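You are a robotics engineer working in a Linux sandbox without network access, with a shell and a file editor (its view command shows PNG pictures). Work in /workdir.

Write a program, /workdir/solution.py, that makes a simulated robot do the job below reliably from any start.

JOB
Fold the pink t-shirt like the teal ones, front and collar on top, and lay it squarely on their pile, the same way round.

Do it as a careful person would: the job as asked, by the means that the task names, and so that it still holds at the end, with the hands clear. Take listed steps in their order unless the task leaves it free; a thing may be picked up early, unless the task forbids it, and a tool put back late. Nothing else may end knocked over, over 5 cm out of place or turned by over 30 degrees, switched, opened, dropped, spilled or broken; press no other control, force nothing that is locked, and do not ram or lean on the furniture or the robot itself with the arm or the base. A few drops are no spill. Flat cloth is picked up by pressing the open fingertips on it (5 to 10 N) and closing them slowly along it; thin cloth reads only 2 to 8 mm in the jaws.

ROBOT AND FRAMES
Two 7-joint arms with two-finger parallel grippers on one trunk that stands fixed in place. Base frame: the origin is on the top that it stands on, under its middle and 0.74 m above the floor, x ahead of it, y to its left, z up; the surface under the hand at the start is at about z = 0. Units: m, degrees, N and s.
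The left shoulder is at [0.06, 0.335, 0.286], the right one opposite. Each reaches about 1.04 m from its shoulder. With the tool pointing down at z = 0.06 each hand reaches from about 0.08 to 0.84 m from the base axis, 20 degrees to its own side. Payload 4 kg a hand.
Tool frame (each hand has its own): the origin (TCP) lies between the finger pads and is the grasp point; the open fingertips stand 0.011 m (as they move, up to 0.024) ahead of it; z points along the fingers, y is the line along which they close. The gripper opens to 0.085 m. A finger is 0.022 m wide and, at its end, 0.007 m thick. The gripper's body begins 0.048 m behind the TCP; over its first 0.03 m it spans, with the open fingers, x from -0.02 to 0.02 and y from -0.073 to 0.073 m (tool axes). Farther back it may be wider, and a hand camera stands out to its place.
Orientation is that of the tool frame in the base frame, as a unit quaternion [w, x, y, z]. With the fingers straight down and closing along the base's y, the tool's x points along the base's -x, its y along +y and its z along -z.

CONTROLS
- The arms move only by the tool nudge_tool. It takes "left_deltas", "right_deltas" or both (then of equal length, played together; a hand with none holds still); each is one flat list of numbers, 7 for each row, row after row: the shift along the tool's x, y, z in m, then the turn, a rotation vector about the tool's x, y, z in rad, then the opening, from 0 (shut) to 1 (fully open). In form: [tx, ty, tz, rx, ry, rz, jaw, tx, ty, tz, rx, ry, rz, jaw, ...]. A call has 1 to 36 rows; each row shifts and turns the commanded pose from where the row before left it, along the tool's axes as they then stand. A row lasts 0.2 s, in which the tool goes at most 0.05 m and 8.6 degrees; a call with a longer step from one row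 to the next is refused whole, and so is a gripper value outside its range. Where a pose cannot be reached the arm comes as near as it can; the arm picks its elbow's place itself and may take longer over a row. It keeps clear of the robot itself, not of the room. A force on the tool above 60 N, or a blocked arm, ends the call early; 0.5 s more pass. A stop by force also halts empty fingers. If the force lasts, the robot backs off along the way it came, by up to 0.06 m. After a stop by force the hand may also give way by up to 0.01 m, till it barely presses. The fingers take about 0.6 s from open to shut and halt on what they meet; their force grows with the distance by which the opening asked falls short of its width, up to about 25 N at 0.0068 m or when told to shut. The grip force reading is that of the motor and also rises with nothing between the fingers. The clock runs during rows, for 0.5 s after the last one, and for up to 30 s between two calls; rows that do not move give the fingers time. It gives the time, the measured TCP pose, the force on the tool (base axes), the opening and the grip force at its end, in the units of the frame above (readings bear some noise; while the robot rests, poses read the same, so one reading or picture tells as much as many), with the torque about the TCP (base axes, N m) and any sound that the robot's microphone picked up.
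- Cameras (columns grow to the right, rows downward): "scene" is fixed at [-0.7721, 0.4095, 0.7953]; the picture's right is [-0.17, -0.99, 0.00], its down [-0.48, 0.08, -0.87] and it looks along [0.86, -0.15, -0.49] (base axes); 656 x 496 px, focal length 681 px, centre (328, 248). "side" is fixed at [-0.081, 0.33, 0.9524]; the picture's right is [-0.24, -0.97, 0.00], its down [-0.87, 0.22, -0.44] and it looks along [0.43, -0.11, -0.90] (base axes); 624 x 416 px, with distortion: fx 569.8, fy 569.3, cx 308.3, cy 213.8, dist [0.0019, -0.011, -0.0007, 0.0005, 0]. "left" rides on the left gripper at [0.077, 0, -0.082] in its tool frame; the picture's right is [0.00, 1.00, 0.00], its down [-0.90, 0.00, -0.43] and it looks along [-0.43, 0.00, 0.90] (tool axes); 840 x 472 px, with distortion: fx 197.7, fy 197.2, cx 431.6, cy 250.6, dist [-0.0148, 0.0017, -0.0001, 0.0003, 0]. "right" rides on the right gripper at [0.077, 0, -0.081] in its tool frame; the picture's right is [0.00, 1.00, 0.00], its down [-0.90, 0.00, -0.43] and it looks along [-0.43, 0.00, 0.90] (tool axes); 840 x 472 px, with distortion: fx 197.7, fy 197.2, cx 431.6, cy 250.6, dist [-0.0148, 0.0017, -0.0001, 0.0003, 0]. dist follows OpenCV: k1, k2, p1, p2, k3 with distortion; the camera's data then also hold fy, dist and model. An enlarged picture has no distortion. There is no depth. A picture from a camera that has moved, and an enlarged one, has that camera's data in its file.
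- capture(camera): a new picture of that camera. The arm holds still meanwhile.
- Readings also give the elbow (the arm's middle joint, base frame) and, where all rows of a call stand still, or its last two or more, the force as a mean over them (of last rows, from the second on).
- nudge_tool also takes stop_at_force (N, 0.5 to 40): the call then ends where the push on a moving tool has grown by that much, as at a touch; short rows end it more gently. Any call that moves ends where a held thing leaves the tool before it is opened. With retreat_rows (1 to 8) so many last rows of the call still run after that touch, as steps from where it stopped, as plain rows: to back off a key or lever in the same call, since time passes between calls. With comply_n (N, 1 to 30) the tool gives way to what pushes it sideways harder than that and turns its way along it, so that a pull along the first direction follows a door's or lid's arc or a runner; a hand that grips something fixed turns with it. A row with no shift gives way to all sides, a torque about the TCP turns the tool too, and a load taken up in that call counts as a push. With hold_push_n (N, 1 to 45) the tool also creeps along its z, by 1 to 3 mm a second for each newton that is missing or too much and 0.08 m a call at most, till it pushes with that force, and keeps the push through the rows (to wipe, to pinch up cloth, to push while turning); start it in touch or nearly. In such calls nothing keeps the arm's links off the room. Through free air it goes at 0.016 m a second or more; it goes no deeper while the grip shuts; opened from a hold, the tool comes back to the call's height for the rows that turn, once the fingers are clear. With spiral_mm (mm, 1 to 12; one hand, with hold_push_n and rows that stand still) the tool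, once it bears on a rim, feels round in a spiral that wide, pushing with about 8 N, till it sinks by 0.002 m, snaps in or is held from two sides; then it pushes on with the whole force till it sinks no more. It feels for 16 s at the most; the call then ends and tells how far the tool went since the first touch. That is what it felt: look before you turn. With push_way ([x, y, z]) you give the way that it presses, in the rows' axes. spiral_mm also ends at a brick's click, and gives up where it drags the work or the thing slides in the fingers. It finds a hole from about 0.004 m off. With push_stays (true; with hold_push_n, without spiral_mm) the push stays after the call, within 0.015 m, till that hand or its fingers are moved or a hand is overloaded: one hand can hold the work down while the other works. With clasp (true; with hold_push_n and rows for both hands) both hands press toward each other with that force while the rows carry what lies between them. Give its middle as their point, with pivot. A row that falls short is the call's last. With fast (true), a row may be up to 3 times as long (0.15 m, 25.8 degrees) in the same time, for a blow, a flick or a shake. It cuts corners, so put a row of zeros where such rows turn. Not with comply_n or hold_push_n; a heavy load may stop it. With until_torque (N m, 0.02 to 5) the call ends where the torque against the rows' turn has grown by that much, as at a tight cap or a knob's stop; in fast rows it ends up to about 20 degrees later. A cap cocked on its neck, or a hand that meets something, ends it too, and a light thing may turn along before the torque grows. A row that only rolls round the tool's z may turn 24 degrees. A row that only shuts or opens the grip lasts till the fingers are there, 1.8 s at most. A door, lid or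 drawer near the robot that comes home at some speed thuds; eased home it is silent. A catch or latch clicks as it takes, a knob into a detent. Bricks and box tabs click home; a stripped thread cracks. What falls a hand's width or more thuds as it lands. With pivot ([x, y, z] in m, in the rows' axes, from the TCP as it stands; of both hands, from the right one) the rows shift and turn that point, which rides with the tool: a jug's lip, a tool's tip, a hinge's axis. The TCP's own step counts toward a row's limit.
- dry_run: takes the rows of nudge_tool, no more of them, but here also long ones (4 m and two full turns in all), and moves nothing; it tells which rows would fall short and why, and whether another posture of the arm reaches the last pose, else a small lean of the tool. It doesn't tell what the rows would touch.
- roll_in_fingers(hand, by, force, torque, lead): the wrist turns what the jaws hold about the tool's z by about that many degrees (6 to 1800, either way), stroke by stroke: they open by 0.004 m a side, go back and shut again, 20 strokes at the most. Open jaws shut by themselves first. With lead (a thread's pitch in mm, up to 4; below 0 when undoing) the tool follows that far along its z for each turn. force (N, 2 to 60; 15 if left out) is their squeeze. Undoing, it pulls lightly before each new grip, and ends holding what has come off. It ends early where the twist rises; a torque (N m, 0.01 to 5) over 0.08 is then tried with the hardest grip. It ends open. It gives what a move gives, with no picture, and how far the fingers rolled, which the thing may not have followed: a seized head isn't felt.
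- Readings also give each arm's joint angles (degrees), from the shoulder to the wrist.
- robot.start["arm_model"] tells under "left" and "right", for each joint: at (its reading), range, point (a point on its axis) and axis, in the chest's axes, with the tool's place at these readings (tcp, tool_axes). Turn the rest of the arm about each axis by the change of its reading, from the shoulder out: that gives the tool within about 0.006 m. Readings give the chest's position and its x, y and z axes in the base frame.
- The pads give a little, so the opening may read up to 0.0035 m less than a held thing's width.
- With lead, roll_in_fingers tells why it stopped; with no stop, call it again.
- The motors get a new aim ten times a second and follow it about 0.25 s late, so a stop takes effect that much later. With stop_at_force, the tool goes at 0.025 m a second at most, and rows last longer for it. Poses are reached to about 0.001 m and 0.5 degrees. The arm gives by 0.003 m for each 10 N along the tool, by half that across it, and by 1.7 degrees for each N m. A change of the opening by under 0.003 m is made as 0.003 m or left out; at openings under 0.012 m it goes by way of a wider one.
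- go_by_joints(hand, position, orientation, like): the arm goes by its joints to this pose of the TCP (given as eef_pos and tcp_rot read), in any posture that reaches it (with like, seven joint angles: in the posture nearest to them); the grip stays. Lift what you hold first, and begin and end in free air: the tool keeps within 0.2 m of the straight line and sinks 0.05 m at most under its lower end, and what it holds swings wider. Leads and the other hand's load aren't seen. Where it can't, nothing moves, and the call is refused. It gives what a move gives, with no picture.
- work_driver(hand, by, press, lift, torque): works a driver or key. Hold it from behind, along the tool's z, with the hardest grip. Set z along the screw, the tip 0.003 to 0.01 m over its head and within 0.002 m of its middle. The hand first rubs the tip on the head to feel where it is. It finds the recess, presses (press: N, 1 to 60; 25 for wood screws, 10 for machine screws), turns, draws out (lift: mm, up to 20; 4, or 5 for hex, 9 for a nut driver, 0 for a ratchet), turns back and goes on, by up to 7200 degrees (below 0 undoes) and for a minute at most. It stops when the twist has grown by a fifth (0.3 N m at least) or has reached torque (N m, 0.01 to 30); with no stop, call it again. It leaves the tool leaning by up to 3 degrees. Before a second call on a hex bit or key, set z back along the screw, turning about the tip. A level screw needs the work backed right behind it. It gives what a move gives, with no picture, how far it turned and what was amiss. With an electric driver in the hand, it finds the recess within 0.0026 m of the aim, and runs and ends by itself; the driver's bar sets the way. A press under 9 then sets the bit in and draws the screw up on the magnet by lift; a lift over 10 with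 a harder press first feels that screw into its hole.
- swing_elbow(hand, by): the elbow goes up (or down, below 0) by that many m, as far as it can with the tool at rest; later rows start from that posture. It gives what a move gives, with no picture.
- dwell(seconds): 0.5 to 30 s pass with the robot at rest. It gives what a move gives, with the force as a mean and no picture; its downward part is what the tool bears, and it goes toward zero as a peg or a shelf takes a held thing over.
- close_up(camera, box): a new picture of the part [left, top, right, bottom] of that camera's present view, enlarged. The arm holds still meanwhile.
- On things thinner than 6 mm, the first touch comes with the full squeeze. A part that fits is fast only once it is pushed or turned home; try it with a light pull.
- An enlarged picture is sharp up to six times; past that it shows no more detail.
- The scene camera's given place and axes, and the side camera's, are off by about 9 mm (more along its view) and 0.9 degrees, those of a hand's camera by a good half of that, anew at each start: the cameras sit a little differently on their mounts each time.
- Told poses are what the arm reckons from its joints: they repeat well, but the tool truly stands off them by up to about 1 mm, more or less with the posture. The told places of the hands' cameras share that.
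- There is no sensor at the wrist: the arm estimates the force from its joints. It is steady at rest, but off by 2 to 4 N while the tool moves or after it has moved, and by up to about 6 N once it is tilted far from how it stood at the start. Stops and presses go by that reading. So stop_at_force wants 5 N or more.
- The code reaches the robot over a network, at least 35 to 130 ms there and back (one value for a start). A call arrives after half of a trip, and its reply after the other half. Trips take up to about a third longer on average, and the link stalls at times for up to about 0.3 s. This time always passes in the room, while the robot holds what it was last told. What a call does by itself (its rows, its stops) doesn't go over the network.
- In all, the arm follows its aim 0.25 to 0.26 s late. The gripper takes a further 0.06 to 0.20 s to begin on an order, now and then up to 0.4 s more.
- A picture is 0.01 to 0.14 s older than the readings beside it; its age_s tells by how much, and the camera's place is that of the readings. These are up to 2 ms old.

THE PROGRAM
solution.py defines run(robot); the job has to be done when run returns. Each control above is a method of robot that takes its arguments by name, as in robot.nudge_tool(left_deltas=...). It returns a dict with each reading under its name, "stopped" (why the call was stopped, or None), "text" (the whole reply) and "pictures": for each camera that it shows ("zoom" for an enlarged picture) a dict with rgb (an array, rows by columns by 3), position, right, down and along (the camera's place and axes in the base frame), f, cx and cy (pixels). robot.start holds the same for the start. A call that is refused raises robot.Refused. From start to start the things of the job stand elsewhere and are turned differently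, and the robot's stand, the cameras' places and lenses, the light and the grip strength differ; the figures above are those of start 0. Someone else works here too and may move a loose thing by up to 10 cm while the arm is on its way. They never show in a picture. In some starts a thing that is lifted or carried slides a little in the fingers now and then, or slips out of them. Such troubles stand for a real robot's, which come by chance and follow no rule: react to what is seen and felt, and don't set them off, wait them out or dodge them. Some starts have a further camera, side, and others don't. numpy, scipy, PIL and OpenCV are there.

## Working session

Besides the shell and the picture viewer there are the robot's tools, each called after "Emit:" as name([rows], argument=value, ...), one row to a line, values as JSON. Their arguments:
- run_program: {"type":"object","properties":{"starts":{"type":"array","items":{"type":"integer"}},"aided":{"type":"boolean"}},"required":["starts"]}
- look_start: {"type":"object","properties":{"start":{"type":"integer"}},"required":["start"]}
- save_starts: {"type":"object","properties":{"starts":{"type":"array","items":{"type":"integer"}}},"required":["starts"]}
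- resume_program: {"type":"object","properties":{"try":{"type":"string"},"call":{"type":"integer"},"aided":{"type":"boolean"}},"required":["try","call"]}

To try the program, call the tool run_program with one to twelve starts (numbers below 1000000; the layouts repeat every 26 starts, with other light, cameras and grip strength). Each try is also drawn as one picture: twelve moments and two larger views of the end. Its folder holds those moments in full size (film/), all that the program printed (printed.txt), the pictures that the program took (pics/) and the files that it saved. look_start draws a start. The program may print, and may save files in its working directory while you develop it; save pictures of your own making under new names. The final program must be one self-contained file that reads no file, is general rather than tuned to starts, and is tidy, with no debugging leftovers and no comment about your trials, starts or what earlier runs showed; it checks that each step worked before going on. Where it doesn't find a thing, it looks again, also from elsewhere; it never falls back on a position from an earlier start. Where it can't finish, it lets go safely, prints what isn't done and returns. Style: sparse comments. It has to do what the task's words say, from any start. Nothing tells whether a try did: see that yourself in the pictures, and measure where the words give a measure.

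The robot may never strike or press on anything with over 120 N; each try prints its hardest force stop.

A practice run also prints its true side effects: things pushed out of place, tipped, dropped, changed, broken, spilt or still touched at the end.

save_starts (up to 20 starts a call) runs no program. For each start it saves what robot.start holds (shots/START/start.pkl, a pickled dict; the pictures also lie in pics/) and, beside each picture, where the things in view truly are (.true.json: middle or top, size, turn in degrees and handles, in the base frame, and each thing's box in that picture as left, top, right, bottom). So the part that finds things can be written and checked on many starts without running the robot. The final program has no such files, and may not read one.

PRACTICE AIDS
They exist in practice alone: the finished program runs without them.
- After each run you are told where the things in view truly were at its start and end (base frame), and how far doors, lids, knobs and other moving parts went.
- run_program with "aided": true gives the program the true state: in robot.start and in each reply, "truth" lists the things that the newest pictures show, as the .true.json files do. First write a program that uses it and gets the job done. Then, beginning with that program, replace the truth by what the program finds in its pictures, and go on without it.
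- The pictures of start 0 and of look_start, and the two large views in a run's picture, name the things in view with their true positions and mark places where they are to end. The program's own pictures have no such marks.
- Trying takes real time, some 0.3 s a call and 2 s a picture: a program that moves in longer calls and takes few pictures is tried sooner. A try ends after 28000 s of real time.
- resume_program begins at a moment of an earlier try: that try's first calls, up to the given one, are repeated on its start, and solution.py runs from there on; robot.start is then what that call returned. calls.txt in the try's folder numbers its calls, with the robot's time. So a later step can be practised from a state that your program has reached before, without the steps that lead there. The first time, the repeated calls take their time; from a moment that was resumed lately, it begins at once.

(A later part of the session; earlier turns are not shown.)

```bash
cd /workdir; cat src/d_job.py
```

```text
# ---------------------------------------------------------------- the job

MIRROR = np.array([-1, 1])
CORNERS = np.array([[0.144, -0.19], [-0.144, -0.19]])
WAIST = np.array([[0.146, 0], [-0.146, 0]])
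PINCH = 0.035  # the opening from which flat cloth is pinched
LIMIT = 6  # the worst hindrance that a plan may have
MOST_LAYS = 30


def ring(centre, radius):
    return np.c_[np.asarray(centre)[:2] + radius * along(np.arange(8) * np.pi / 4), np.zeros(8)]


def frame(ends, inside):
    """The pose midway between two points that faces away from `inside`."""
    middle, normal = np.mean(ends, 0), perp(ends[0] - ends[1])
    return np.r_[middle, heading(normal if normal @ (middle - inside) > 0 else -normal)]


def crooked(angle):
    """What it costs to have the line between the hands at this angle."""
    return (over(np.abs(natural(angle) - np.pi / 2), 1.0) / 0.5) ** 2 + 100 * (np.abs(natural(angle) - np.pi / 2) > 2.0)


class Lay:
    """Taking the shirt up at two grips and drawing it out on the table. Places are given across and along the way it is
    drawn, from the middle of the hands at the end: `rest` is its outline then, `later` the grips that may come next,
    and each of `ways` a cost and a list of (along, height, slack of the jaws)."""

    def __init__(self, name, grips, inside, span, rest, ways=(), later=(), flips=(False,), width=PINCH, thick=0.004, spare=0.01,
                 sweep=0.0, slack=45, loose=15, outlook=lambda pose: 0):
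        self.name, self.inside, self.span, self.ways, self.later, self.flips = name, inside, span, ways, later, flips
        self.width, self.thick, self.spare, self.sweep = width, thick, spare, sweep
        self.slack, self.loose, self.outlook = slack, loose, outlook
        self.rest = np.vstack([rest, (rest[::3] + rest.mean(0)) / 2, rest.mean(0)])
        start = frame(np.array(grips), inside)
        self.grips = np.array(sorted(grips, key=lambda grip: local(grip, start)[0]))


def drawn_out(hang, slack=45):
    return [(cost, [(-hang - drag - 0.04, min(hang + 0.04, 0.49), slack), (0.06 - hang - drag, hang - 0.025, slack),
                    (-(hang + drag) / 2, 0.48 * hang, slack), (-0.04, 0.045, 15), (0, 0.012, 15)])
            for cost, drag in ((0, 0.11), (1.5, 0.07), (5, 0.03))]


class Job(Hands):
    def __init__(self, robot):
        super().__init__(robot)
        self.pairs, self.errors = [], dict.fromkeys(HANDS, np.zeros(6))
        self.edges = self.pile = self.spot = None
        self.released, self.missed, self.shunned = np.full((2, 2), np.inf), np.full((1, 2), np.inf), np.full(2, np.inf)
        self.history, self.crease = [], -0.0075
        self.room = Grid((0.2, 0), 1.0, 0.005)

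    def shoot(self, hand, points=None):
        """A picture from the hand's camera, enlarged round the points if there are any."""
        balls = [self.planner.fixed]
        for h in HANDS:
            own = np.c_[self.arm[h].balls(self.posture(h)), RADII * 1.25]
            balls.append(own[:6] if h == hand else own)
        if points is None:
            picture = self.link.capture(camera=hand)['pictures'][hand]
        else:
            (p, r), lens = self.pose(hand), self.link.start['pictures'][hand]
            rays = (points - p - r @ self.mount[hand][0]) @ (r @ self.mount[hand][1])
            pixels = rays[:, :2] / np.maximum(rays[:, 2:], 0.05) * lens['f'] + [lens['cx'], lens['cy']]
            size = np.array(lens['rgb'].shape[1::-1]) - 1
            box = np.r_[np.clip(pixels.min(0) - 8, 0, size - 60), np.clip(pixels.max(0) + 8, 60, size)]
            picture = self.link.close_up(camera=hand, box=[int(v) for v in box])['pictures']['zoom']
        return View(picture, hand, np.vstack(balls))

    def settle(self, views):
        self.pairs = self.pairs[:6] + self.pairs[6:][-12:] + shared_features(views)
        self.errors = mount_errors(self.pairs)
        for view in views:
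            view.correct(self.errors[view.hand])
        return views

    def look(self, centre, radius):
        points = ring(centre, radius)
        self.travel(self.vantage(points))
        return self.settle([self.shoot(h, points) for h in HANDS])

    def overview(self, turn=0.4):
        self.travel({h: self.arm[h].solve(at((0.33, 0.16 * side), 0.42), facing(-turn * side, -0.2)) for h, side in zip(HANDS, (1, -1))})
        return self.settle([self.shoot(h) for h in HANDS])

    def survey(self):
        """Finds the table, the pile and the shirt."""
        views = []
        for turn in (0.4, 0.0, 0.8):
            views += self.overview(turn)
            self.edges, self.planner.walls = find_table(views)
            self.pile, self.spot = find_pile(views, self.edges)[0], self.spot_shirt(views)
            if self.pile is not None and self.spot is not None and self.measure_pile():
                return True
        return False

    def spot_shirt(self, views):
        share, _ = votes(views, self.room, 0.015, is_pink)
        mask = largest(opened((share > 0.6) & (margin(self.edges, self.room.xy) > 0), 1))
        return self.room.xy[mask].mean(0) if mask.sum() * self.room.step ** 2 > 0.004 else None

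    def measure_pile(self):
        for radius in (0.19, 0.24, 0.3):
            pose, miss, lead = find_pile(self.look(self.pile, radius), self.edges)
            self.note('pile', pose, miss, lead)
            if pose is not None:
                self.pile = pose
                self.chart()
                if miss < 0.004 and lead > 1.6:
                    return True
        return False

    def chart(self):
        """Clearances on the table: from what stands tall, from the pile and from the edge."""
        xy = self.room.xy
        self.tall = np.min([dist(xy, ball[:2]) - ball[3] for ball in self.planner.fixed if ball[2] < 0.12], 0)
        if self.planner.walls:
            self.tall = np.minimum(self.tall, margin(self.planner.walls, xy))
        self.free = np.minimum(self.tall, -self.room.depth(self.room.draw(place(FOLDED, self.pile))) - 0.01)
        self.edge = margin(self.edges, xy)

    def on_pile(self, xy, rim=0.0):
        return (np.abs(local(xy, self.pile)) < FOLDED.max(0) + rim).all(-1)

    def see_shirt(self, radius):
        for attempt in range(3):
            views = self.look(self.spot, radius)
            cloth = Cloth(views, self.spot, self.edges)
            if cloth.found and self.on_pile(cloth.cells, 0.02).mean() > 0.7:
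                cloth = Cloth(views, self.spot, self.edges, PILE_TOP + 0.012)
            if cloth.found and cloth.hidden.mean() < 0.04 + 0.1 * attempt:
                self.spot = cloth.centre
                break
            spot = self.spot_shirt(self.overview(0.4 * attempt) if not cloth.found else [self.shoot(h) for h in HANDS])
            self.spot, radius = self.spot if spot is None else spot, radius + 0.05
        stray = opened((votes(views, self.room, 0.025, is_teal)[0] > 0.9) & (np.minimum(self.free, self.edge) > 0.025), 1)
        if stray.sum() * self.room.step ** 2 > 0.001:
            self.note('pile moved')
            self.measure_pile()
        return cloth if cloth.found else None

    def stretched(self, hand, xy, z):
        """A rough cost of having the hand there."""
        shoulder = self.arm[hand].shoulder
        reach = dist(xy, shoulder[:2])
        return (over(reach, 0.66 - 0.35 * over(z, 0.25)) / 0.05) ** 2 + (over(0.2, reach) / 0.04) ** 2 \
            + (over(-xy[..., 1] * np.sign(shoulder[1]), 0.22) / 0.08) ** 2 + (over(0.1, xy[..., 0]) / 0.04) ** 2

    def places(self, lay):
        """For each way round, the best place for the lay by clearances and reach."""
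        grid, found = Grid((0.28, 0), 0.7, 0.02), []
        xy = grid.xy[self.room.pick(np.minimum(self.edge, self.free), grid.xy) > 0.02]

        def short(chart, points, need, scale):
            return (over(need, self.room.pick(chart, place(points, poses)).min(1)) / scale) ** 2

        for angle, flip in itertools.product(np.radians(np.arange(0, 360, 15)), lay.flips):
            poses, mirror = np.c_[xy, np.full(len(xy), angle)], MIRROR if flip else 1
            rest, ends = lay.rest * mirror, np.array([[-lay.span / 2, 0], [lay.span / 2, 0]]) * mirror
            orders = [k for k in (1, -1) if crooked(heading(np.subtract(*place(ends, poses[0])[::k])))
                      + crooked(heading(np.subtract(*lay.grips[::k]))) < 100]
            if not orders:
                continue
            base = short(self.free, rest, 0.02, 0.01) + short(self.edge, rest, 0.01, 0.02) + short(self.free, ends, 0.05, 0.02)
            base = base + np.min([short(self.free, pair * mirror, 0.07, 0.025) + short(self.edge, pair * mirror, 0.04, 0.015) + np.min(
                [sum(self.stretched(h, place(p, poses), 0) for h, p in zip(HANDS, (pair * mirror)[::k]))
                 + crooked(heading(np.subtract(*place(pair * mirror, poses[0])[::k]))) for k in (1, -1)], 0) for pair in lay.later], 0)
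            keep = np.argsort(base)[:150]
            poses, base, best = poses[keep], base[keep], {}
            for extra, way in lay.ways:
                reaches = np.array([w[0] for w in way])
                across = np.linspace(rest[:, 0].min(), rest[:, 0].max(), 9)
                curtain = np.dstack(np.meshgrid(across, np.linspace(reaches.min(), max(reaches.max(), 0), 8))).reshape(-1, 2)
                swept = np.vstack([rest - [0, over(rest[:, 1].min() - reaches[0], 0.03) * t] for t in (0.5, 1)])
                cost = base + extra + short(self.tall, curtain, 0.015, 0.012) + short(self.free, swept, 0.0, 0.015) \
                    + short(self.edge, swept, -0.02, 0.025) + short(self.edge, ends * 0.5 + [0, reaches[0]], -0.02, 0.02)
                for k in orders:
                    total = cost + sum(self.stretched(h, place(end + [0, w[0]], poses), w[1]) for h, end in zip(HANDS, ends[::k])
                                       for w in (way[0], way[-1])) / 2
                    if k not in best or total.min() < best[k][0]:
                        best[k] = total.min(), poses[total.argmin()], ends[::k], lay.grips[::k], way
            found += best.values()
        return sorted(found, key=lambda option: option[0])

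    def plan(self, lay):
        options = []
        for cost, pose, ends, grips, way in self.places(lay)[:16]:
            angle, ahead = natural(heading(np.subtract(*place(ends, pose)))), along(pose[2])
            span = min(dist(*grips) + 0.02, lay.span)
            floors = PILE_TOP * self.on_pile(grips, 0.035)
            steps = lift_steps(grips, pose[:2] + ahead * way[0][0], angle, span, way[0][1], floors, slack=lay.slack, first=lay.loose)
            curtains = [np.linspace(s['left'].p[:2], s['right'].p[:2], 5) for s in steps[2:]]
            cost += (over(0.04, self.room.pick(self.tall, np.array(curtains)).min()) / 0.02) ** 2 + lay.outlook(pose)
            options.append((cost, steps, [bar(pose[:2] + ahead * q, angle, lay.span, z, slack, speed=0.03) for q, z, slack in way], pose))
        return self.planner.choose(options, 6) if options else None

    def perform(self, lay, plan):
        """Picks the shirt up, draws it taut and lays it down. Tells whether both hands held it all the way."""
        poses, count = plan.poses, len(plan.lift)
        self.note(lay.name, 'plan', plan.cost, plan.worst, plan.end, lay.grips, lay.span)
        if not self.travel(self.above(poses)):
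            self.note('no hover')
            return False
        if not self.pinch(poses, lay.width, lay.thick, {h: 0.007 * unit(lay.inside - poses[h][0]['p'][:2]) for h in HANDS}):
            self.note('missed')
            self.let_go()
            return False
        self.note('pinched')
        done = self.carry(part(poses, 1, count))
        self.note('up', done)
        if done:
            span = self.stretch(lay.span + lay.spare)
            self.note('stretched', span)
            self.watch(lay.name + 'hang')
            done = self.holding() or lay.name != 'pile'
        if done:
            rest = self.planner.respan(plan, span - lay.span)
            done = self.carry(rest) or max(self.tip(h)[2] for h in HANDS) < 0.11
        if done:
            self.spot = place(lay.rest.mean(0), plan.end)
        elif any(self.holds(h) for h in HANDS):
            self.note('back')
            self.put_back(poses)
        done = done and self.holding()
        self.note('laid', done)
        self.released = np.array([self.tip(h)[:2] for h in HANDS])
        self.let_go(at(along(plan.end[2]), 0) * lay.sweep, lay.width)
        return done

    def watch(self, tag):
        pass

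    def spread(self, name, cloth, targets, marks, later, flips, **how):
        """The lay that holds the shirt at the pattern's two marks, which now lie near the targets."""
        grips = np.array(targets)
        for _ in range(2):
            grips = np.array([cloth.grip(t, heading(grips[0] - grips[1]) + np.pi / 2, PINCH) for t in targets])
        marks = np.array(marks)
        held = frame(marks, np.zeros(2))
        rest, later = local(outline(SHIRT, 0.05)[0], held) + [0, PINCH / 2], local(np.array(later), held) + [0, PINCH / 2]
        hang = -rest[:, 1].min()
        return Lay(name, grips, cloth.centre, dist(*marks), rest, drawn_out(hang), later, flips, **how)

    def pull_apart(self, cloth, a, b):
        span = max(0.33, dist(a, b))
        rest = outline(np.array([[-0.16, -0.33], [0.16, -0.33], [span / 2 + 0.02, 0.02], [-span / 2 - 0.02, 0.02]]), 0.05)[0]
        return Lay('ends', [a, b], cloth.centre, span, rest, drawn_out(0.38), [CORNERS - [0, 0.11]], (False, True),
                   width=0.045, thick=0.02 if cloth.floor else 0.01, loose=30)

    def open_up(self, cloth):
        """Lays from two ends of a crumpled shirt, the likeliest first: well apart, with most cloth to one side of them."""
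        tips = [(p, worth - 0.06 * (dist(self.released, p).min() < 0.06) - 0.1 * (dist(self.missed, p).min() < 0.03))
                for p, worth in cloth.tips() if self.room.pick(self.edge, p) > 0.008 and self.room.pick(self.tall, p) > 0.03]
        pairs = []
        for (a, first), (b, second) in itertools.combinations(tips, 2):
            apart, across = dist(a, b), np.mean((cloth.cells - a) @ perp(b - a) > 0)
            if 0.13 < apart < 0.5:
                pairs.append((2.5 * min(apart, 0.18) + 0.5 * min(apart, 0.3) + first + second - over(min(across, 1 - across), 0.25), a, b))
        for _, a, b in sorted(pairs, key=lambda pair: -pair[0])[:6]:
            yield self.pull_apart(cloth, a, b)

    def unfold(self, cloth, half):
        """The lay that opens a badly halved shirt again, from its sleeves."""
        cells = local(cloth.cells, half.pose)
        ends = np.array([cells[np.argmax(cells @ [side, 0.15])] for side in (1, -1)])
        if np.abs(ends[:, 0]).min() > 0.185:
            yield self.pull_apart(cloth, *(cloth.grip(end, half.pose[2], 0.045) for end in place(ends, half.pose)))

    def flatten(self, cloth, fit):
        """Lays from the parts of the shirt that lie open."""
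        flips, after = (not self.front_up(cloth, fit),), [WAIST]
        corner = {side: min(fit.share(fit.stitched, HEM, side, CORNERS[0] * [side, 1], 0.1),
                            fit.share(fit.seen, SEAM, side, CORNERS[0] * [side, 1], 0.1)) for side in (1, -1)}
        if fit.cover < 0.38 or fit.score < 0.4:
            return
        if min(corner.values()) > 0.45:
            yield self.spread('hem', cloth, fit.place(SHIRT[1] * [[1, 1], [-1, 1]]), CORNERS, after, flips)
        if min(fit.share(fit.seen, SHOULDER, 1), fit.share(fit.seen, SHOULDER, -1), fit.share(fit.seen, COLLAR)) > 0.6:
            yield self.spread('shoulders', cloth, fit.place([[0.13, 0.17], [-0.13, 0.17]]), [[0.125, 0.15], [-0.125, 0.15]], after, flips)
        for side in sorted(corner, key=lambda side: -corner[side]):
            cells = local(cloth.cells, fit.pose) * [side, 1]
            sleeve = (cells[:, 0] > 0.13) & (cells[:, 1] > -0.01)
            if corner[side] > 0.45 and sleeve.sum() > 50:
                targets = [fit.place(SHIRT[1] * [side, 1]), cloth.cells[sleeve][np.argmax(cells[sleeve] @ [1, 0.3])]]
                if 0.24 < dist(*targets) < 0.35:
                    marks = np.array([[0.14, -0.195], [0.205, 0.085]]) * [side, 1]
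                    yield self.spread('side', cloth, targets, marks, after + [CORNERS], flips, spare=0.035)

    @staticmethod
    def front_up(cloth, fit):
        return (dist(cloth.print, fit.place(PRINT)) < 0.07).sum() > 100

    @staticmethod
    def lies_flat(cloth, fit):
        seams = min(fit.share(fit.seen, SEAM, side, [0.158 * side, -0.04], 0.06) for side in (1, -1))
        return (fit.cover > 0.88 and fit.x[4] > -0.06 and seams > 0.7 and fit.share(fit.seen, SHOULDER) > 0.6
                and len(cloth.print) > 330 and dist(cloth.print.mean(0), fit.place(PRINT)) < 0.022)

    def waist(self, cloth, front, fit):
        """The grips for the fold across the flat shirt: square to it, at a height given by its print and its collar."""
        pose = fit.pose + [0, 0, np.clip(wrap(front.pose[2] - fit.pose[2]), -0.06, 0.06) / 2 if front.found else 0]
        cells = local(cloth.cells, pose)
        top = np.mean([cells[np.abs(cells[:, 0] - u) < 0.002, 1].max(initial=0) for u in np.arange(-0.07, 0.071, 0.004)]) - 0.2
        by_print = local(cloth.print.mean(0), pose)[1] - PRINT[1]
        height = by_print + np.clip(top - by_print, -0.005, 0.015) / 2 + self.crease
        band = cells[np.abs(cells[:, 1] - height + 0.015) < 0.01, 0]
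        return place([[min(band.max() - 0.012, 0.15), height], [max(band.min() + 0.012, -0.15), height]], pose)

    def halve(self, grips, chest):
        """The lay that takes the shirt up across its middle and draws the hem half under."""
        rest = outline(mirrored([[0, 0], [0.2, 0], *SHIRT[4:6], [0.158, 0.212], [0, 0.212]]), 0.05)[0]
        folds = [0, 0.0175] - np.array([[[FOLD, 0.007], [FOLD, 0.195]], [[-FOLD, 0.007], [-FOLD, 0.195]]])

        def outlook(pose):
            plan = self.planner.choose([(cost, lift, down[2::3], end) for side, fold in zip((1, -1), folds)
                                        for cost, lift, down, end in self.stackings(place(fold, pose), side, 0.22) if cost < 100], 2)
            return plan.cost / 2 + 2 * plan.worst + 20 * (dist(place([0, -0.1], pose), self.shunned) < 0.06)

        return Lay('half', grips, chest, dist(*WAIST), [0, 0.0175] - rest, drawn_out(0.2, 15), folds,
                   spare=0.008, sweep=0.008, slack=30, loose=0, outlook=outlook)

    def stackings(self, grips, side, length):
        """Ways to lay the halved shirt, held along one side fold, on the pile: the far flap goes down first, outside
        down; the middle comes back over it and draws the near flap under."""
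        P = self.P
        span, end = dist(*grips), FOLD - P['width'] / 2
        way = [(P['land'], end + 0.27), (P['xr'] + 0.02, P['hr'] + 0.018), (P['xr'], P['hr']), (P['xr'] + 0.05, P['hr'] - 0.012),
               (-0.07, 0.068), (0, 0.02)]
        spots = [place([side * (end + q), P['crease'] + (span - length) / 2], self.pile) for q, _ in way]
        for k in (1, -1):
            angle = natural(self.pile[2] + np.pi * (k > 0))
            yield (crooked(angle) + crooked(heading(np.subtract(*grips[::k]))),
                   lift_steps(grips[::k], spots[0], angle, span, PILE_TOP + way[0][1], rise=0.24, slack=15),
                   [bar(spot, angle, span, PILE_TOP + z, 15, speed=0.025) for spot, (_, z) in zip(spots, way)],
                   np.r_[spots[-1], self.pile[2] - side * np.pi / 2])

    def stack(self, half):
        """The lay onto the pile and its plan. At the collar end the pinch has to catch both the shoulder and the hem."""
        options = []
        for side in (1, -1):
            top, risk = min(half.hems[side] - 0.011, half.shoulders[side] - 0.003), 3 * (half.widths[-side] < 0.19)
            options += [(cost + risk, *rest) for cost, *rest in
                        self.stackings(place([[side * FOLD, self.P['crease']], [side * FOLD, top]], half.pose), side, half.length)]
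        plan = self.planner.choose(options)
        grips = [way.p[:2] for way in plan.lift[0].values()]
        lay = Lay('pile', grips, np.mean(grips, 0), dist(*grips), np.array([[0, -FOLD]]), width=self.P['width'], thick=0.008, spare=0.006, sweep=self.P['sweep'])
        return lay, plan

    def next_lays(self, cloth, front):
        """What may be done with the shirt as it lies, the most useful first, each with its plan."""
        half = Half(cloth, front)
        self.note('half', half.found, half.good, *[half.__dict__.get(k) for k in ('shoulders', 'ends', 'skew', 'length', 'waist')])
        if half.good and self.history[-2:] != ['pile'] * 2 and self.measure_pile():
            yield self.stack(half)
        self.shunned = cloth.centre if half.good else np.full(2, np.inf)
        for lay in self.table_lays(cloth, front, half):
            if self.history[-2:] != [lay.name] * 2 or lay.name == 'ends':
                yield lay, self.plan(lay)

    def table_lays(self, cloth, front, half):
        if half.good:
            yield self.halve(place(WAIST + [0, 0.014], half.pose), place([0, 0.1], half.pose))
        if half.found:
            if self.history[-1:] == ['half']:
                self.crease += np.clip(np.mean(list(half.shoulders.values())) - 0.2, -0.008, 0.008) / 2
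            yield from self.unfold(cloth, half)
        fit = Fit.best(cloth)
        self.note('state', fit.score, fit.cover, fit.stray, fit.x, len(cloth.print))
        if self.lies_flat(cloth, fit):
            yield self.halve(self.waist(cloth, front, fit), fit.place([0, 0.1]))
        if not half.found:
            yield from self.flatten(cloth, fit)
        yield from self.open_up(cloth)

    def work(self):
        """Looks and lays until the shirt lies neatly on the pile. Returns what is not done, or None."""
        if not self.survey():
            return 'the pink shirt or the teal pile was not found'
        radius = 0.18
        while True:
            cloth = self.see_shirt(radius)
            if cloth is None:
                return 'the pink shirt is out of sight'
            front = Front(cloth)
            wrong = flaws(cloth, front, self.pile) if cloth.floor else ['it is not on the pile']
            self.note('flaws', wrong, cloth.floor and flaws.last)
            if not wrong:
                return None
            if len(self.history) >= MOST_LAYS or self.late():
                return 'the pink shirt is not finished: ' + '; '.join(wrong)
            lay, plan = next(((lay, plan) for lay, plan in self.next_lays(cloth, front) if self.sound(lay, plan)), (None, None))
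            if lay is None:
                return 'the pink shirt lies where the hands cannot take it up: ' + '; '.join(wrong)
            done = self.perform(lay, plan)
            self.history.append(lay.name)
            self.missed = np.full((1, 2), np.inf) if done else np.vstack([self.missed, lay.grips])
            radius = {'pile': 0.2, 'half': 0.25}.get(lay.name, 0.3) if done else 0.3

    def sound(self, lay, plan):
        self.note('option', lay.name, plan and plan.worst)
        return plan and plan.worst <= LIMIT and self.planner.route(self.stops(self.above(plan.poses))) is not None

    def late(self):
        return False
```

```bash
cd /workdir; cat src/c_sight.py
```

```text
# ---------------------------------------------------------------- cameras

def disc(radius):
    return cv2.getStructuringElement(cv2.MORPH_ELLIPSE, (2 * radius + 1,) * 2)


def opened(mask, radius):
    return cv2.morphologyEx(np.uint8(mask), cv2.MORPH_OPEN, disc(radius)) > 0


def closed(mask, radius):
    return cv2.morphologyEx(np.uint8(mask), cv2.MORPH_CLOSE, disc(radius)) > 0


def blur(image, sigma):
    return cv2.GaussianBlur(np.float32(image), (0, 0), sigma)


def largest(mask):
    labels, count = ndimage.label(mask)
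    return labels == 1 + np.bincount(labels.ravel())[1:].argmax() if count else mask


class View:
    """A hand camera's picture as brightness and two colour ratios, each against the table top's."""

    def __init__(self, picture, hand, balls=()):
        self.hand, self.rgb = hand, np.asarray(picture['rgb'])
        self.told = np.array(picture['position']), np.array([picture[k] for k in ('right', 'down', 'along')]).T
        self.eye, self.axes = self.told
        self.k = np.array([[picture['f'], 0, picture['cx']], [0, picture.get('fy', picture['f']), picture['cy']], [0, 0, 1]])
        self.lens = np.array(picture.get('dist', np.zeros(5)), float)
        self.clear = np.ones(self.rgb.shape[:2], np.uint8)
        self.clear[max(0, int(self.k[1, 2] + 0.15 * self.k[1, 1])):] = 0
        for *centre, radius in balls:
            sight = np.subtract(centre, self.eye)
            if sight @ self.axes[:, 2] > 0.06:
                rim = along(np.arange(12) * np.pi / 6) @ np.linalg.svd(sight[None])[2][1:] * radius + centre
                cv2.fillConvexPoly(self.clear, np.int32(np.clip(self.pixels(rim), -2000, 3000)).T.copy(), 0)
        r, g, b = np.moveaxis(np.log(blur(self.rgb, 0.6) + 4), -1, 0)
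        grey = (np.abs(r - g) < 0.22) & (np.abs(b - g) < 0.28) & (self.clear > 0) & (self.rgb.max(-1) < 250)
        self.tone = np.dstack([(r + g + b) / 3, r - g, b - g])
        if grey.sum() > 500:
            self.tone -= np.median(self.tone[grey & (g >= np.percentile(g[grey], 65))], 0)

    def correct(self, error):
        self.eye, self.axes = self.told[0] + self.told[1] @ error[:3], self.told[1] @ turned(error[3:])

    def rays(self, pixels):
        flat = cv2.undistortPoints(np.asarray(pixels, float).reshape(-1, 1, 2), self.k, self.lens)[:, 0]
        return unit(np.c_[flat, np.ones(len(flat))])

    def pixels(self, points):
        ray = (points - self.eye) @ self.axes
        x, y = (ray[..., k] / np.maximum(ray[..., 2], 1e-3) for k in (0, 1))
        k1, k2, p1, p2, _ = self.lens
        rr = x * x + y * y
        gain = np.where(rr < 7, 1 + k1 * rr + k2 * rr * rr, 9)
        x, y = x * gain + 2 * p1 * x * y + p2 * (rr + 2 * x * x), y * gain + p1 * (rr + 2 * y * y) + 2 * p2 * x * y
        return np.float32(self.k[0, 0] * x + self.k[0, 2]), np.float32(self.k[1, 1] * y + self.k[1, 2])

    def above(self, xy, z):
        """Brightness, redness and blueness at these places on a level plane, and which of them are in sight."""
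        u, v = self.pixels(np.dstack([xy, np.zeros(xy.shape[:2]) + z]))
        tone = cv2.remap(self.tone, u, v, cv2.INTER_LINEAR, borderMode=cv2.BORDER_REPLICATE)
        return (*np.moveaxis(tone, -1, 0), cv2.remap(self.clear, u, v, cv2.INTER_NEAREST) > 0)


class Grid:
    """A square map; columns run along x, rows along y."""

    def __init__(self, centre, reach, step):
        self.step, self.corner = step, np.asarray(centre, float)[:2] - reach
        ticks = np.arange(int(2 * reach / step) + 1) * step
        self.xy = self.corner + np.dstack(np.meshgrid(ticks, ticks))

    def read(self, image, xy):
        cell = (np.asarray(xy) - self.corner) / self.step
        return ndimage.map_coordinates(np.float32(image), [cell[..., 1].ravel(), cell[..., 0].ravel()], order=1,
                                       mode='nearest').reshape(cell.shape[:-1])

    def pick(self, image, xy):
        cell = np.clip((xy - self.corner) / self.step + 0.5, 0, len(image) - 1).astype(int)
        return image[cell[..., 1], cell[..., 0]]

    def depth(self, mask):
        """How far each cell lies inside the mask; below 0 outside."""
        inside, outside = (cv2.distanceTransform(np.uint8(m), cv2.DIST_L2, 5) for m in (mask, ~mask))
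        return np.clip(np.where(mask, inside - 0.5, 0.5 - outside) * self.step, -2, 2)

    def draw(self, polygon):
        return cv2.fillPoly(np.zeros(self.xy.shape[:2], np.uint8), [np.int32((polygon - self.corner) / self.step * 16)], 1, shift=4) > 0


def is_pink(light, red, blue):
    return (red > 0.25) & (blue > 0.14 * red) & (blue < 0.6 * red + 0.05) & (light > -2.2)


def is_teal(light, red, blue):
    return (red < -0.3) & (np.abs(blue) < 0.25)


def is_print(light, red, blue):
    return (red > 0.3) & (blue > -0.4 * red) & (blue < 0.05 * red) & (light > -2)


def is_cherry(light, red, blue):
    return (red > 0.8) & (blue > 0)


def is_top(light, red, blue):
    return (np.abs(red) < 0.08) & (np.abs(blue) < 0.08) & (light > -1.1)


def shared_features(views):
    """For each two of the views, the rays to the spots that both show."""
    sift, found, pairs = cv2.SIFT_create(2000, contrastThreshold=0.008), [], []
    for view in views:
        grey = np.uint8(np.sqrt(cv2.cvtColor(view.rgb, cv2.COLOR_RGB2GRAY) / 255) * 255)
        keys, marks = sift.detectAndCompute(grey, view.clear)
        if len(keys) > 10:
            found.append((view, view.rays([k.pt for k in keys]), marks))
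    for (a, ra, ma), (b, rb, mb) in itertools.combinations(found, 2):
        if dist(a.told[0], b.told[0]) > 0.05:
            matches = cv2.BFMatcher().knnMatch(ma, mb, k=2)
            i, j = np.array([(m.queryIdx, m.trainIdx) for m, n in matches if m.distance < 0.8 * n.distance], int).reshape(-1, 2).T
            pairs.append((a, b, ra[i], rb[j]))
    return pairs


def mount_errors(pairs):
    """How each camera sits off its told place: rays to one spot have to meet."""
    def misses(x):
        out = []
        for a, b, ra, rb in pairs:
            for view in (a, b):
                view.correct(x.reshape(2, 6)[HANDS.index(view.hand)])
            base, ra, rb = unit(b.eye - a.eye), ra @ a.axes.T, rb @ b.axes.T
            na, nb = np.cross(base, ra), np.cross(base, rb)
            out.append((na * rb).sum(1) / np.sqrt((na * na).sum(1) + (nb * nb).sum(1) + 1e-9))
        return out

    x, spread = np.zeros(12), np.tile([0.003] * 3 + [0.005] * 3, 2)
    for limit, noise in ((0.035, 0.008), (0.012, 0.004), (0.005, 0.003)):
        pairs = [(a, b, ra[abs(m) < limit], rb[abs(m) < limit]) for (a, b, ra, rb), m in zip(pairs, misses(x))]
        x = optimize.least_squares(lambda x: np.concatenate([np.arcsinh(m / noise) for m in misses(x)] + [x / spread]), x, x_scale=spread).x
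    return dict(zip(HANDS, x.reshape(2, 6)))


# ---------------------------------------------------------------- the table and the pile

def place(points, pose):
    """From a garment's own axes (across, toward its collar) to the table."""
    pose, points = np.asarray(pose), np.asarray(points)
    ahead = along(pose[..., None, 2])
    flat = points.reshape(-1, 2)
    return (pose[..., None, :2] - flat[:, :1] * perp(ahead) + flat[:, 1:] * ahead).reshape(pose.shape[:-1] + points.shape)


def local(points, pose):
    ahead, offset = along(pose[2]), np.asarray(points)[..., :2] - pose[:2]
    return np.stack([offset @ -perp(ahead), offset @ ahead], -1)


def votes(views, grid, z, test):
    """In what share of the views each cell passes the test, and in how many it is seen."""
    yes = seen = 0
    for view in views:
        *tone, clear = view.above(grid.xy, z)
        yes, seen = yes + (test(*tone) & clear), seen + clear
    return yes / np.maximum(seen, 1), seen


def find_table(views):
    """The four edges of the top as (outward normal, offset), and those of them that have a wall behind."""
    grid = Grid((0.2, 0), 1.0, 0.004)

    def bare(light, red, blue):
        crack = light < cv2.morphologyEx(light, cv2.MORPH_CLOSE, disc(3)) - 0.22
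        cloth = cv2.dilate(np.uint8(is_pink(light, red, blue) | is_teal(light, red, blue)), disc(4)) > 0
        return is_top(light, red, blue) & ~crack | cloth

    share, seen = votes(views, grid, 0, bare)
    on, off = share > 0.6, (share <= 0.6) & (seen > 0)
    solid = opened(on, 4)
    rim = grid.xy[off & (cv2.dilate(np.uint8(solid), disc(1)) > 0)]
    seed = np.array([0.15, 0])

    def support(angle):
        normal = along(angle)
        points = rim[grid.read(solid, rim - 0.02 * normal) > 0.5]
        counts = np.histogram(points @ normal - seed @ normal, np.arange(0.1, 1.1, grid.step))[0]
        return np.convolve(counts, [1, 1, 1], 'same') * grid.step

    angle = max(np.radians(np.arange(0, 90, 0.5)), key=lambda a: sum(support(a + k * np.pi / 2).max() for k in range(4)))
    floor = votes(views, grid, 0, lambda light, red, blue: blue < -0.3)[0] > 0.5
    edges = []
    for k in range(4):
        normal, lengths = along(angle + k * np.pi / 2), support(angle + k * np.pi / 2)
        first = np.argmax(lengths >= min(0.2, lengths.max()))
        edges.append((normal, seed @ normal + 0.1 + grid.step * (first + lengths[first:first + 4].argmax())))
    beyond = [grid.xy @ normal - offset for normal, offset in edges]
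    walls = []
    for k, edge in enumerate(edges):
        band = (beyond[k] > 0.04) & (beyond[k] < 0.3) & (beyond[k - 1] < 0) & (beyond[(k + 1) % 4] < 0) & (seen > 0)
        if band.sum() < 200 or floor[band].mean() < 0.1 and on[band].mean() < 0.5:
            walls.append(edge)
    return edges, walls


def mirrored(half):
    half = np.array(half, float)
    return np.vstack([half, half[-2:0:-1] * [-1, 1]])


def outline(polygon, spacing):
    """Evenly spaced points round a polygon that runs anticlockwise, their outward normals and their sides' numbers."""
    points, normals, sides = [], [], []
    for k, (a, b) in enumerate(zip(polygon, np.roll(polygon, -1, 0))):
        count = max(1, round(dist(a, b) / spacing))
        points += [a + (b - a) * (i + 0.5) / count for i in range(count)]
        normals += [-perp(unit(b - a))] * count
        sides += [min(k, len(polygon) - 1 - k)] * count
    return np.array(points), np.array(normals), np.array(sides)


# Patterns, from the middle of the bottom edge round the right side to the neck.
FOLDED = mirrored([[0, -0.11], [0.082, -0.106], [0.09, -0.01], [0.09, 0.086], [0.062, 0.096], [0.05, 0.107], [0.025, 0.097], [0, 0.095]])
SHIRT = mirrored([[0, -0.212], [0.158, -0.212], [0.158, 0.032], [0.195, 0.021], [0.24, 0.095], [0.125, 0.172], [0.06, 0.198],
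                  [0.047, 0.212], [0.025, 0.202], [0, 0.2]])
HEM, SEAM, UNDERARM, CUFF, SLEEVE, SHOULDER, COLLAR = range(7)
PRINT = np.array([-0.003, -0.017])  # the middle of the cupcake's dark part
CHERRY = np.array([-0.003, 0.063])
NECKLINE = outline(mirrored([[0, 0.1455], [0.013, 0.147], [0.025, 0.151], [0.04, 0.164], [0.052, 0.183], [0.057, 0.198], [0, 0.2]]), 0.004)[0]
NECKLINE = NECKLINE[NECKLINE[:, 1] < 0.195]
FOLD = 0.09  # from the shirt's middle to each side fold
PILE_TOP = 0.042


def find_pile(views, edges):
    """The pose of the top teal shirt, by how much its outline misses the pattern, and how much worse another way round fits."""
    grid = Grid((0.25, 0), 0.8, 0.002)
    (top, seen), (foot, _) = (votes(views, grid, z, is_teal) for z in (PILE_TOP - 0.006, 0.012))
    mask = largest(opened((top > 0.9) & (foot > 0.9) & (margin(edges, grid.xy) > -0.03), 2))
    if mask.sum() * grid.step ** 2 < 0.015:
        return None, 1.0, 0.0
    depth, points = grid.depth(ndimage.binary_fill_holes(mask)), outline(FOLDED, 0.006)[0]
    known = grid.depth((seen > 0) & ~opened(votes(views, grid, PILE_TOP, is_pink)[0] > 0, 2)) > 0.008
    centre, _, turn = cv2.minAreaRect(np.float32(grid.xy[mask]))

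    def misses(x):
        spots = place(points, x[:3])
        return np.r_[np.where(grid.read(known, spots) > 0.5, grid.read(depth, spots) - x[3], 0.002), 3 * x[3]]

    fits = [optimize.least_squares(misses, [*centre, np.radians(turn + 90 * k), 0], loss='soft_l1', f_scale=0.004, x_scale=[1, 1, 10, 1])
            for k in range(4)]
    best, second = sorted(fits, key=lambda fit: fit.cost)[:2]
    return best.x[:3], np.sqrt(np.mean(best.fun ** 2)) + over(abs(best.x[3]), 0.004), second.cost / best.cost


def margin(edges, xy):
    return np.min([offset - xy @ normal for normal, offset in edges], 0)


# ---------------------------------------------------------------- the shirt

def shirt_mask(views, grid, z):
    """The cells that every view shows as shirt, and those of them that show its print."""
    hits, marks, seen = 0, 0, 0
    for view in views:
        light, red, blue, clear = view.above(grid.xy, z)
        pink, brown = opened(is_pink(light, red, blue), 1), opened(is_print(light, red, blue), 2)
        cream = opened((blur(red - blue, 1) > 0.08) & (red < 0.3) & (light > -0.9), 2) & (grid.depth(brown) > -0.06)
        round_cherry = pink & (grid.depth(largest(opened(is_cherry(light, red, blue), 2))) > -0.088)
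        if round_cherry.any():
            cream |= grid.draw(cv2.convexHull(np.float32(grid.xy[round_cherry]))[:, 0])
        hits = hits + (ndimage.binary_fill_holes(closed(pink | brown | cream, 1)) & clear)
        marks, seen = marks + (brown & clear), seen + clear
    return (hits == seen) & (seen > 0), (marks == seen) & (seen > 0), seen


class Cloth:
    """The shirt from above: its outline and the stitching along it."""

    def __init__(self, views, centre, edges, floor=0.0, reach=0.36):
        self.views, self.floor, self.grid = views, floor, Grid(centre, reach, 0.002)
        grid = self.grid
        mask, marks, seen = shirt_mask(views, grid, floor + 0.004)
        self.mask = largest(opened(mask & (margin(edges, grid.xy) > -0.06), 1))
        self.area = self.mask.sum() * grid.step ** 2
        self.found = self.area > 0.004
        if not self.found:
            return
        self.cells = grid.xy[self.mask]
        self.centre = self.cells.mean(0)
        self.print = grid.xy[marks & self.mask]
        self.footing = np.minimum(grid.depth(self.mask), margin(edges, grid.xy) - 0.004)
        contour = max(cv2.findContours(np.uint8(self.mask), cv2.RETR_EXTERNAL, cv2.CHAIN_APPROX_NONE)[0], key=len)[::-1, 0]
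        path = ndimage.gaussian_filter1d(grid.corner + contour * grid.step, 1.5, axis=0, mode='wrap')
        length = np.r_[0, np.cumsum(dist(path[1:], path[:-1]))]
        self.rim = np.stack([np.interp(np.arange(0, length[-1], 0.004), length, path[:, k]) for k in (0, 1)], -1)
        self.normals = -perp(unit(np.roll(self.rim, -3, 0) - np.roll(self.rim, 3, 0)))
        self.hidden = grid.read(np.pad(seen[1:-1, 1:-1] == 0, 1, constant_values=True), self.rim + 0.006 * self.normals) > 0.2
        self.stitched = self.stitching()

    def stitching(self):
        """How clearly a dark line runs along the rim, a finger's width inside it."""
        inward, aside = np.arange(0.003, 0.0235, 0.001), np.arange(-0.012, 0.0125, 0.002)
        xy = self.rim[:, None, None] - inward[:, None, None] * self.normals[:, None, None] + aside[:, None] * perp(self.normals)[:, None, None]
        total = count = 0
        for view in self.views:
            light, _, _, clear = view.above(xy.reshape(len(xy), -1, 2), self.floor + 0.004)
            profile = light.reshape(xy.shape[:-1]).mean(-1)
            dip = np.minimum(profile[:, :-8], profile[:, 8:]) - profile[:, 4:-4]
            total, count = total + dip.max(1) * clear.all(1), count + clear.all(1)
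        return total / np.maximum(count, 1)

    def grip(self, target, jaws, width, firm=0.0):
        """The place nearest to the target at which both fingertips stand on the cloth; `firm` resists a shift along the jaws."""
        spots = self.cells[np.argsort(dist(self.cells, target))[:1500]]
        pads = place([[a, b * width / 2] for a in (-0.009, 0.009) for b in (-1, 1)], [0, 0, jaws])
        short = over(0.003, self.grid.read(self.footing, spots[:, None] + pads)).max(1)
        return spots[np.argmin(dist(spots, target) + 2.5 * short + firm * np.abs((spots - target) @ along(jaws)))]

    def tips(self):
        """The corners that stand out of the outline, each with how much it looks like a free end of the shirt."""
        filled = self.grid.read(cv2.filter2D(np.float32(self.mask), -1, disc(20) / disc(20).sum()), self.rim)
        found = []
        for k in np.flatnonzero((filled == ndimage.minimum_filter1d(filled, 15, mode='wrap')) & (filled < 0.44) & ~self.hidden):
            inward = unit(self.cells[dist(self.cells, self.rim[k]) < 0.04].mean(0) - self.rim[k])
            stitched = np.mean(np.roll(self.stitched, 6 - k)[:13] > 0.025)
            found.append((self.rim[k] + 0.016 * inward, 0.15 * (0.44 - filled[k]) + 0.04 * min(stitched, 0.35)))
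        return found


class Fit:
    """The shirt's pattern laid over the outline, with some shear and stretch; `seen` marks where the two agree."""
    points, normals, parts = outline(SHIRT, 0.012)
    weights = np.where((parts > SEAM) & (parts < SHOULDER), 0.4, 1.0) * np.where(parts >= COLLAR, 1.5, 1)

    def __init__(self, cloth, pose):
        self.cloth, self.x = cloth, np.r_[pose, 0, 0, 0]
        for reach in (0.025, 0.018, 0.012, 0.01):
            near, seen = self.match(reach)
            target, normal, points = cloth.rim[near[seen]], cloth.normals[near[seen]], self.points[seen]
            weight = self.weights[seen, None] / 0.012
            prior = np.diag(1 / np.array([0.05, 0.05, 0.3, 0.1, 0.04, 0.03]))
            slopes = np.stack([((self.place(points, self.x + 1e-4 * e) - self.place(points)) * normal).sum(1) / 1e-4 for e in np.eye(6)], 1)
            misses = ((target - self.place(points)) * normal).sum(1, keepdims=True)
            step = np.linalg.lstsq(np.vstack([slopes * weight, prior]), np.r_[(misses * weight)[:, 0], 0, 0, 0, -prior[3:, 3:] @ self.x[3:]], rcond=None)
            self.x = self.x + step[0]
        self.near, self.seen = self.match(0.011)
        self.stitched = self.seen & (cloth.stitched[self.near] > 0.025)
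        inside = cloth.grid.draw(self.place(SHIRT))
        self.stray = (cloth.mask & (cloth.grid.depth(inside) < -0.012)).sum() * cloth.grid.step ** 2
        self.cover = (cloth.mask & inside).sum() / max(inside.sum(), 1)
        worth = self.weights * np.where(self.parts == HEM, np.where(self.stitched, 1.6, 0.2), 1) \
            * np.where((self.parts == SEAM) & self.stitched, 0.3, 1)
        self.score = 0.012 * worth[self.seen].sum() - 18 * self.stray
        self.pose = self.x[:3]

    def place(self, points, x=None):
        x = self.x if x is None else x
        return place(np.asarray(points) @ [[1 + x[4], x[3] / 2], [x[3] / 2, 1 + x[5]]], x[:3])

    def match(self, reach):
        spots = self.place(self.points)
        agree = place(self.normals, [0, 0, self.x[2]]) @ self.cloth.normals.T
        apart = dist(spots[:, None], self.cloth.rim) + (agree < 0.86) + self.cloth.hidden
        return apart.argmin(1), apart.min(1) < reach

    def share(self, flags, part, side=0, near=None, reach=0.05):
        """How much of a part of the pattern, on one side or near a point, is flagged."""
        chosen = (self.parts == part) & (self.points[:, 0] * side >= 0)
        if near is not None:
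            chosen &= dist(self.points, near) < reach
        return flags[chosen].mean()

    @classmethod
    def best(cls, cloth):
        rim, normals, stitched = cloth.rim[::2], cloth.normals[::2], cloth.stitched[::2] > 0.025
        worth = cls.weights[:, None] * np.where(cls.parts[:, None] == HEM, np.where(stitched, 1.6, 0.2), 1)
        grid, peaks = Grid(cloth.centre, 0.2, 0.008), []
        bins = [grid.corner[k] + grid.step * (np.arange(len(grid.xy) + 1) - 0.5) for k in (1, 0)]
        for angle in np.radians(np.arange(0, 360, 4)):
            i, j = np.nonzero(place(cls.normals, [0, 0, angle]) @ normals.T > 0.93)
            centres = rim[j] - place(cls.points, [0, 0, angle])[i]
            tally = blur(np.histogram2d(centres[:, 1], centres[:, 0], bins, weights=worth[i, j])[0], 1)
            peaks.append((tally.max(), np.r_[grid.xy.reshape(-1, 2)[tally.argmax()], angle]))
        peaks.sort(key=lambda peak: -peak[0])
        return max((cls(cloth, pose) for _, pose in peaks[:24]), key=lambda fit: fit.score)


class Front:
    """The shirt's chest, by the cherry of its print and the seam of its collar; `creased` is the area of dark lines on it."""

    def __init__(self, cloth):
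        grid, poses, creased = Grid(cloth.centre, 0.26, 0.001), [], []
        inside = cloth.grid.read(cloth.footing, grid.xy)
        for view in cloth.views:
            light, red, blue, clear = view.above(grid.xy, cloth.floor + 0.008)
            cherry = largest(opened(is_cherry(light, red, blue) & (inside > 0) & clear, 2))
            if not 60 < cherry.sum() < 300:
                continue
            spot = grid.xy[cherry].mean(0)
            cream = grid.xy[(red < 0.25) & (inside > 0.002) & (dist(grid.xy, spot) < 0.055)]
            if len(cream) < 1200:
                continue
            dark = cv2.morphologyEx(blur(light, 1), cv2.MORPH_BLACKHAT, disc(4))
            turn, shift = np.meshgrid(heading(spot - cream.mean(0)) + np.radians(np.arange(-12, 12.5, 0.5)), np.arange(-0.008, 0.009, 0.001))
            tries = np.dstack([spot + shift[..., None] * along(turn), turn]).reshape(-1, 3)
            seam = np.median(grid.read(dark, place(NECKLINE - CHERRY, tries)), 1)
            self.seam = seam.max()
            if seam.max() > 0.035:
                pose = np.r_[place(-CHERRY, np.r_[spot, tries[seam.argmax(), 2]]), tries[seam.argmax(), 2]]
                cells = local(grid.xy, pose)
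                plain = (inside > 0.012) & (np.abs(cells[..., 0]) < 0.105) & (cells[..., 1] < 0.13) & (grid.depth(np.abs(red - 0.5) < 0.25) > 0.008)
                poses.append(np.r_[pose[:2], along(pose[2])])
                creased.append((plain & (blur(dark, 1.5) > 0.075)).sum() * grid.step ** 2)
        self.found = bool(poses)
        if self.found:
            mean = np.mean(poses, 0)
            self.pose, self.creased = np.r_[mean[:2], heading(mean[2:])], min(creased)


class Half:
    """The shirt folded across its middle. `pose` is the middle of the crease; from there, at each side fold, `ends` is
    how far the cloth reaches and `shoulders` how far its top layer does."""

    def __init__(self, cloth, front):
        self.found = self.good = False
        if not front.found or local(cloth.cells, front.pose)[:, 1].min() < -0.08:
            return
        pose = front.pose
        for reach in (0.04, 0.015, 0.008):
            rim, normals = local(cloth.rim, pose), local(cloth.normals, [0, 0, pose[2]])
            crease = rim[(normals[:, 1] < -0.85) & (np.abs(np.abs(rim[:, 0]) - 0.095) < 0.05) & (np.abs(rim[:, 1]) < reach)]
            if min((crease[:, 0] > 0).sum(), (crease[:, 0] < 0).sum()) < 12:
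                return
            slope, offset = np.polyfit(*crease.T, 1)
            pose = np.r_[place([0, offset], pose), pose[2] + slope]
        self.pose = np.r_[place([local(place([0, 0.1], front.pose), pose)[0], 0], pose), pose[2]]
        rim, cells = local(cloth.rim, self.pose), local(cloth.cells, self.pose)

        def top(u):
            return cells[np.abs(cells[:, 0] - u) < 0.008, 1].max(initial=0)

        self.ends = {side: top(side * FOLD) for side in (1, -1)}
        self.shoulders = {side: local(place([side * FOLD, 0.193], front.pose), self.pose)[1] for side in (1, -1)}
        self.hems = {side: min(self.ends[side], 0.408 - self.shoulders[side]) for side in (1, -1)}
        self.length = max(local(place([0, 0.213], front.pose), self.pose)[1], *self.ends.values())
        self.widths = {side: (cells[:, 0] * side).max() for side in (1, -1)}
        waist = rim[rim[:, 1] < 0.025, 0]
        self.found, self.waist, self.skew = True, (waist.min(), waist.max()), wrap(front.pose[2] - pose[2])
        self.good = (abs(self.skew) < 0.09 and front.creased < 0.0001 and 0.142 < min(-waist.min(), waist.max()) and np.abs(waist).max() < 0.185
                     and 0.191 < np.mean(list(self.shoulders.values())) < 0.208 and self.length < 0.23)


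def flaws(cloth, front, pile):
    """What is wrong with the folded shirt as it lies on the pile."""
    cells = local(cloth.cells, pile)
    low, high = cells.min(0), cells.max(0)
    rim = local(cloth.rim, pile)
    middle, size, found = (low + high) / 2, high - low, []
    bare = opened(votes(cloth.views, cloth.grid, PILE_TOP - 0.006, is_teal)[0] > 0.9, 1) & (cloth.grid.depth(cloth.mask) < -0.015)
    if max(np.abs(low - FOLDED.min(0)).max(), np.abs(high - FOLDED.max(0)).max()) > 0.022 or bare.sum() > 100:
        found.append('its edges are off those of the pile')
    if np.abs(size - np.ptp(FOLDED, axis=0)).max() > 0.023:
        found.append('it is not the size of the others')
    sides = [rim[((rim[:, k] - middle[k]) * sign > 0) & (np.abs(rim[:, 1 - k] - middle[1 - k]) < 0.4 * size[1 - k]), k] * sign
             for k in (0, 1) for sign in (1, -1)]
    out = [end - np.median(side) if len(side) else 1 for side, end in zip(sides, (high[0], -low[0], high[1], -low[1]))]
    flaws.last = np.round([*low, *high, *out, cloth.area / size.prod()], 3)
    if max(np.subtract(out, [0, 0, 0.006, 0])) > 0.014 or cloth.area < 0.84 * size.prod():
        found.append('it is not square')
    if not front.found:
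        return found + ['its front and collar are not on top']
    collar = local(place([0, 0.2], front.pose), pile)
    flaws.last = np.r_[flaws.last, np.round([collar[0] - middle[0], high[1] - collar[1], wrap(front.pose[2] - pile[2])], 3)]
    if abs(collar[0] - middle[0]) > 0.02 or high[1] - collar[1] > 0.03 or abs(wrap(front.pose[2] - pile[2])) > 0.15:
        found.append('its collar is not in the middle of the collar end')
    return found + ['it is not smooth'] * int(front.creased > 0.0003)
```

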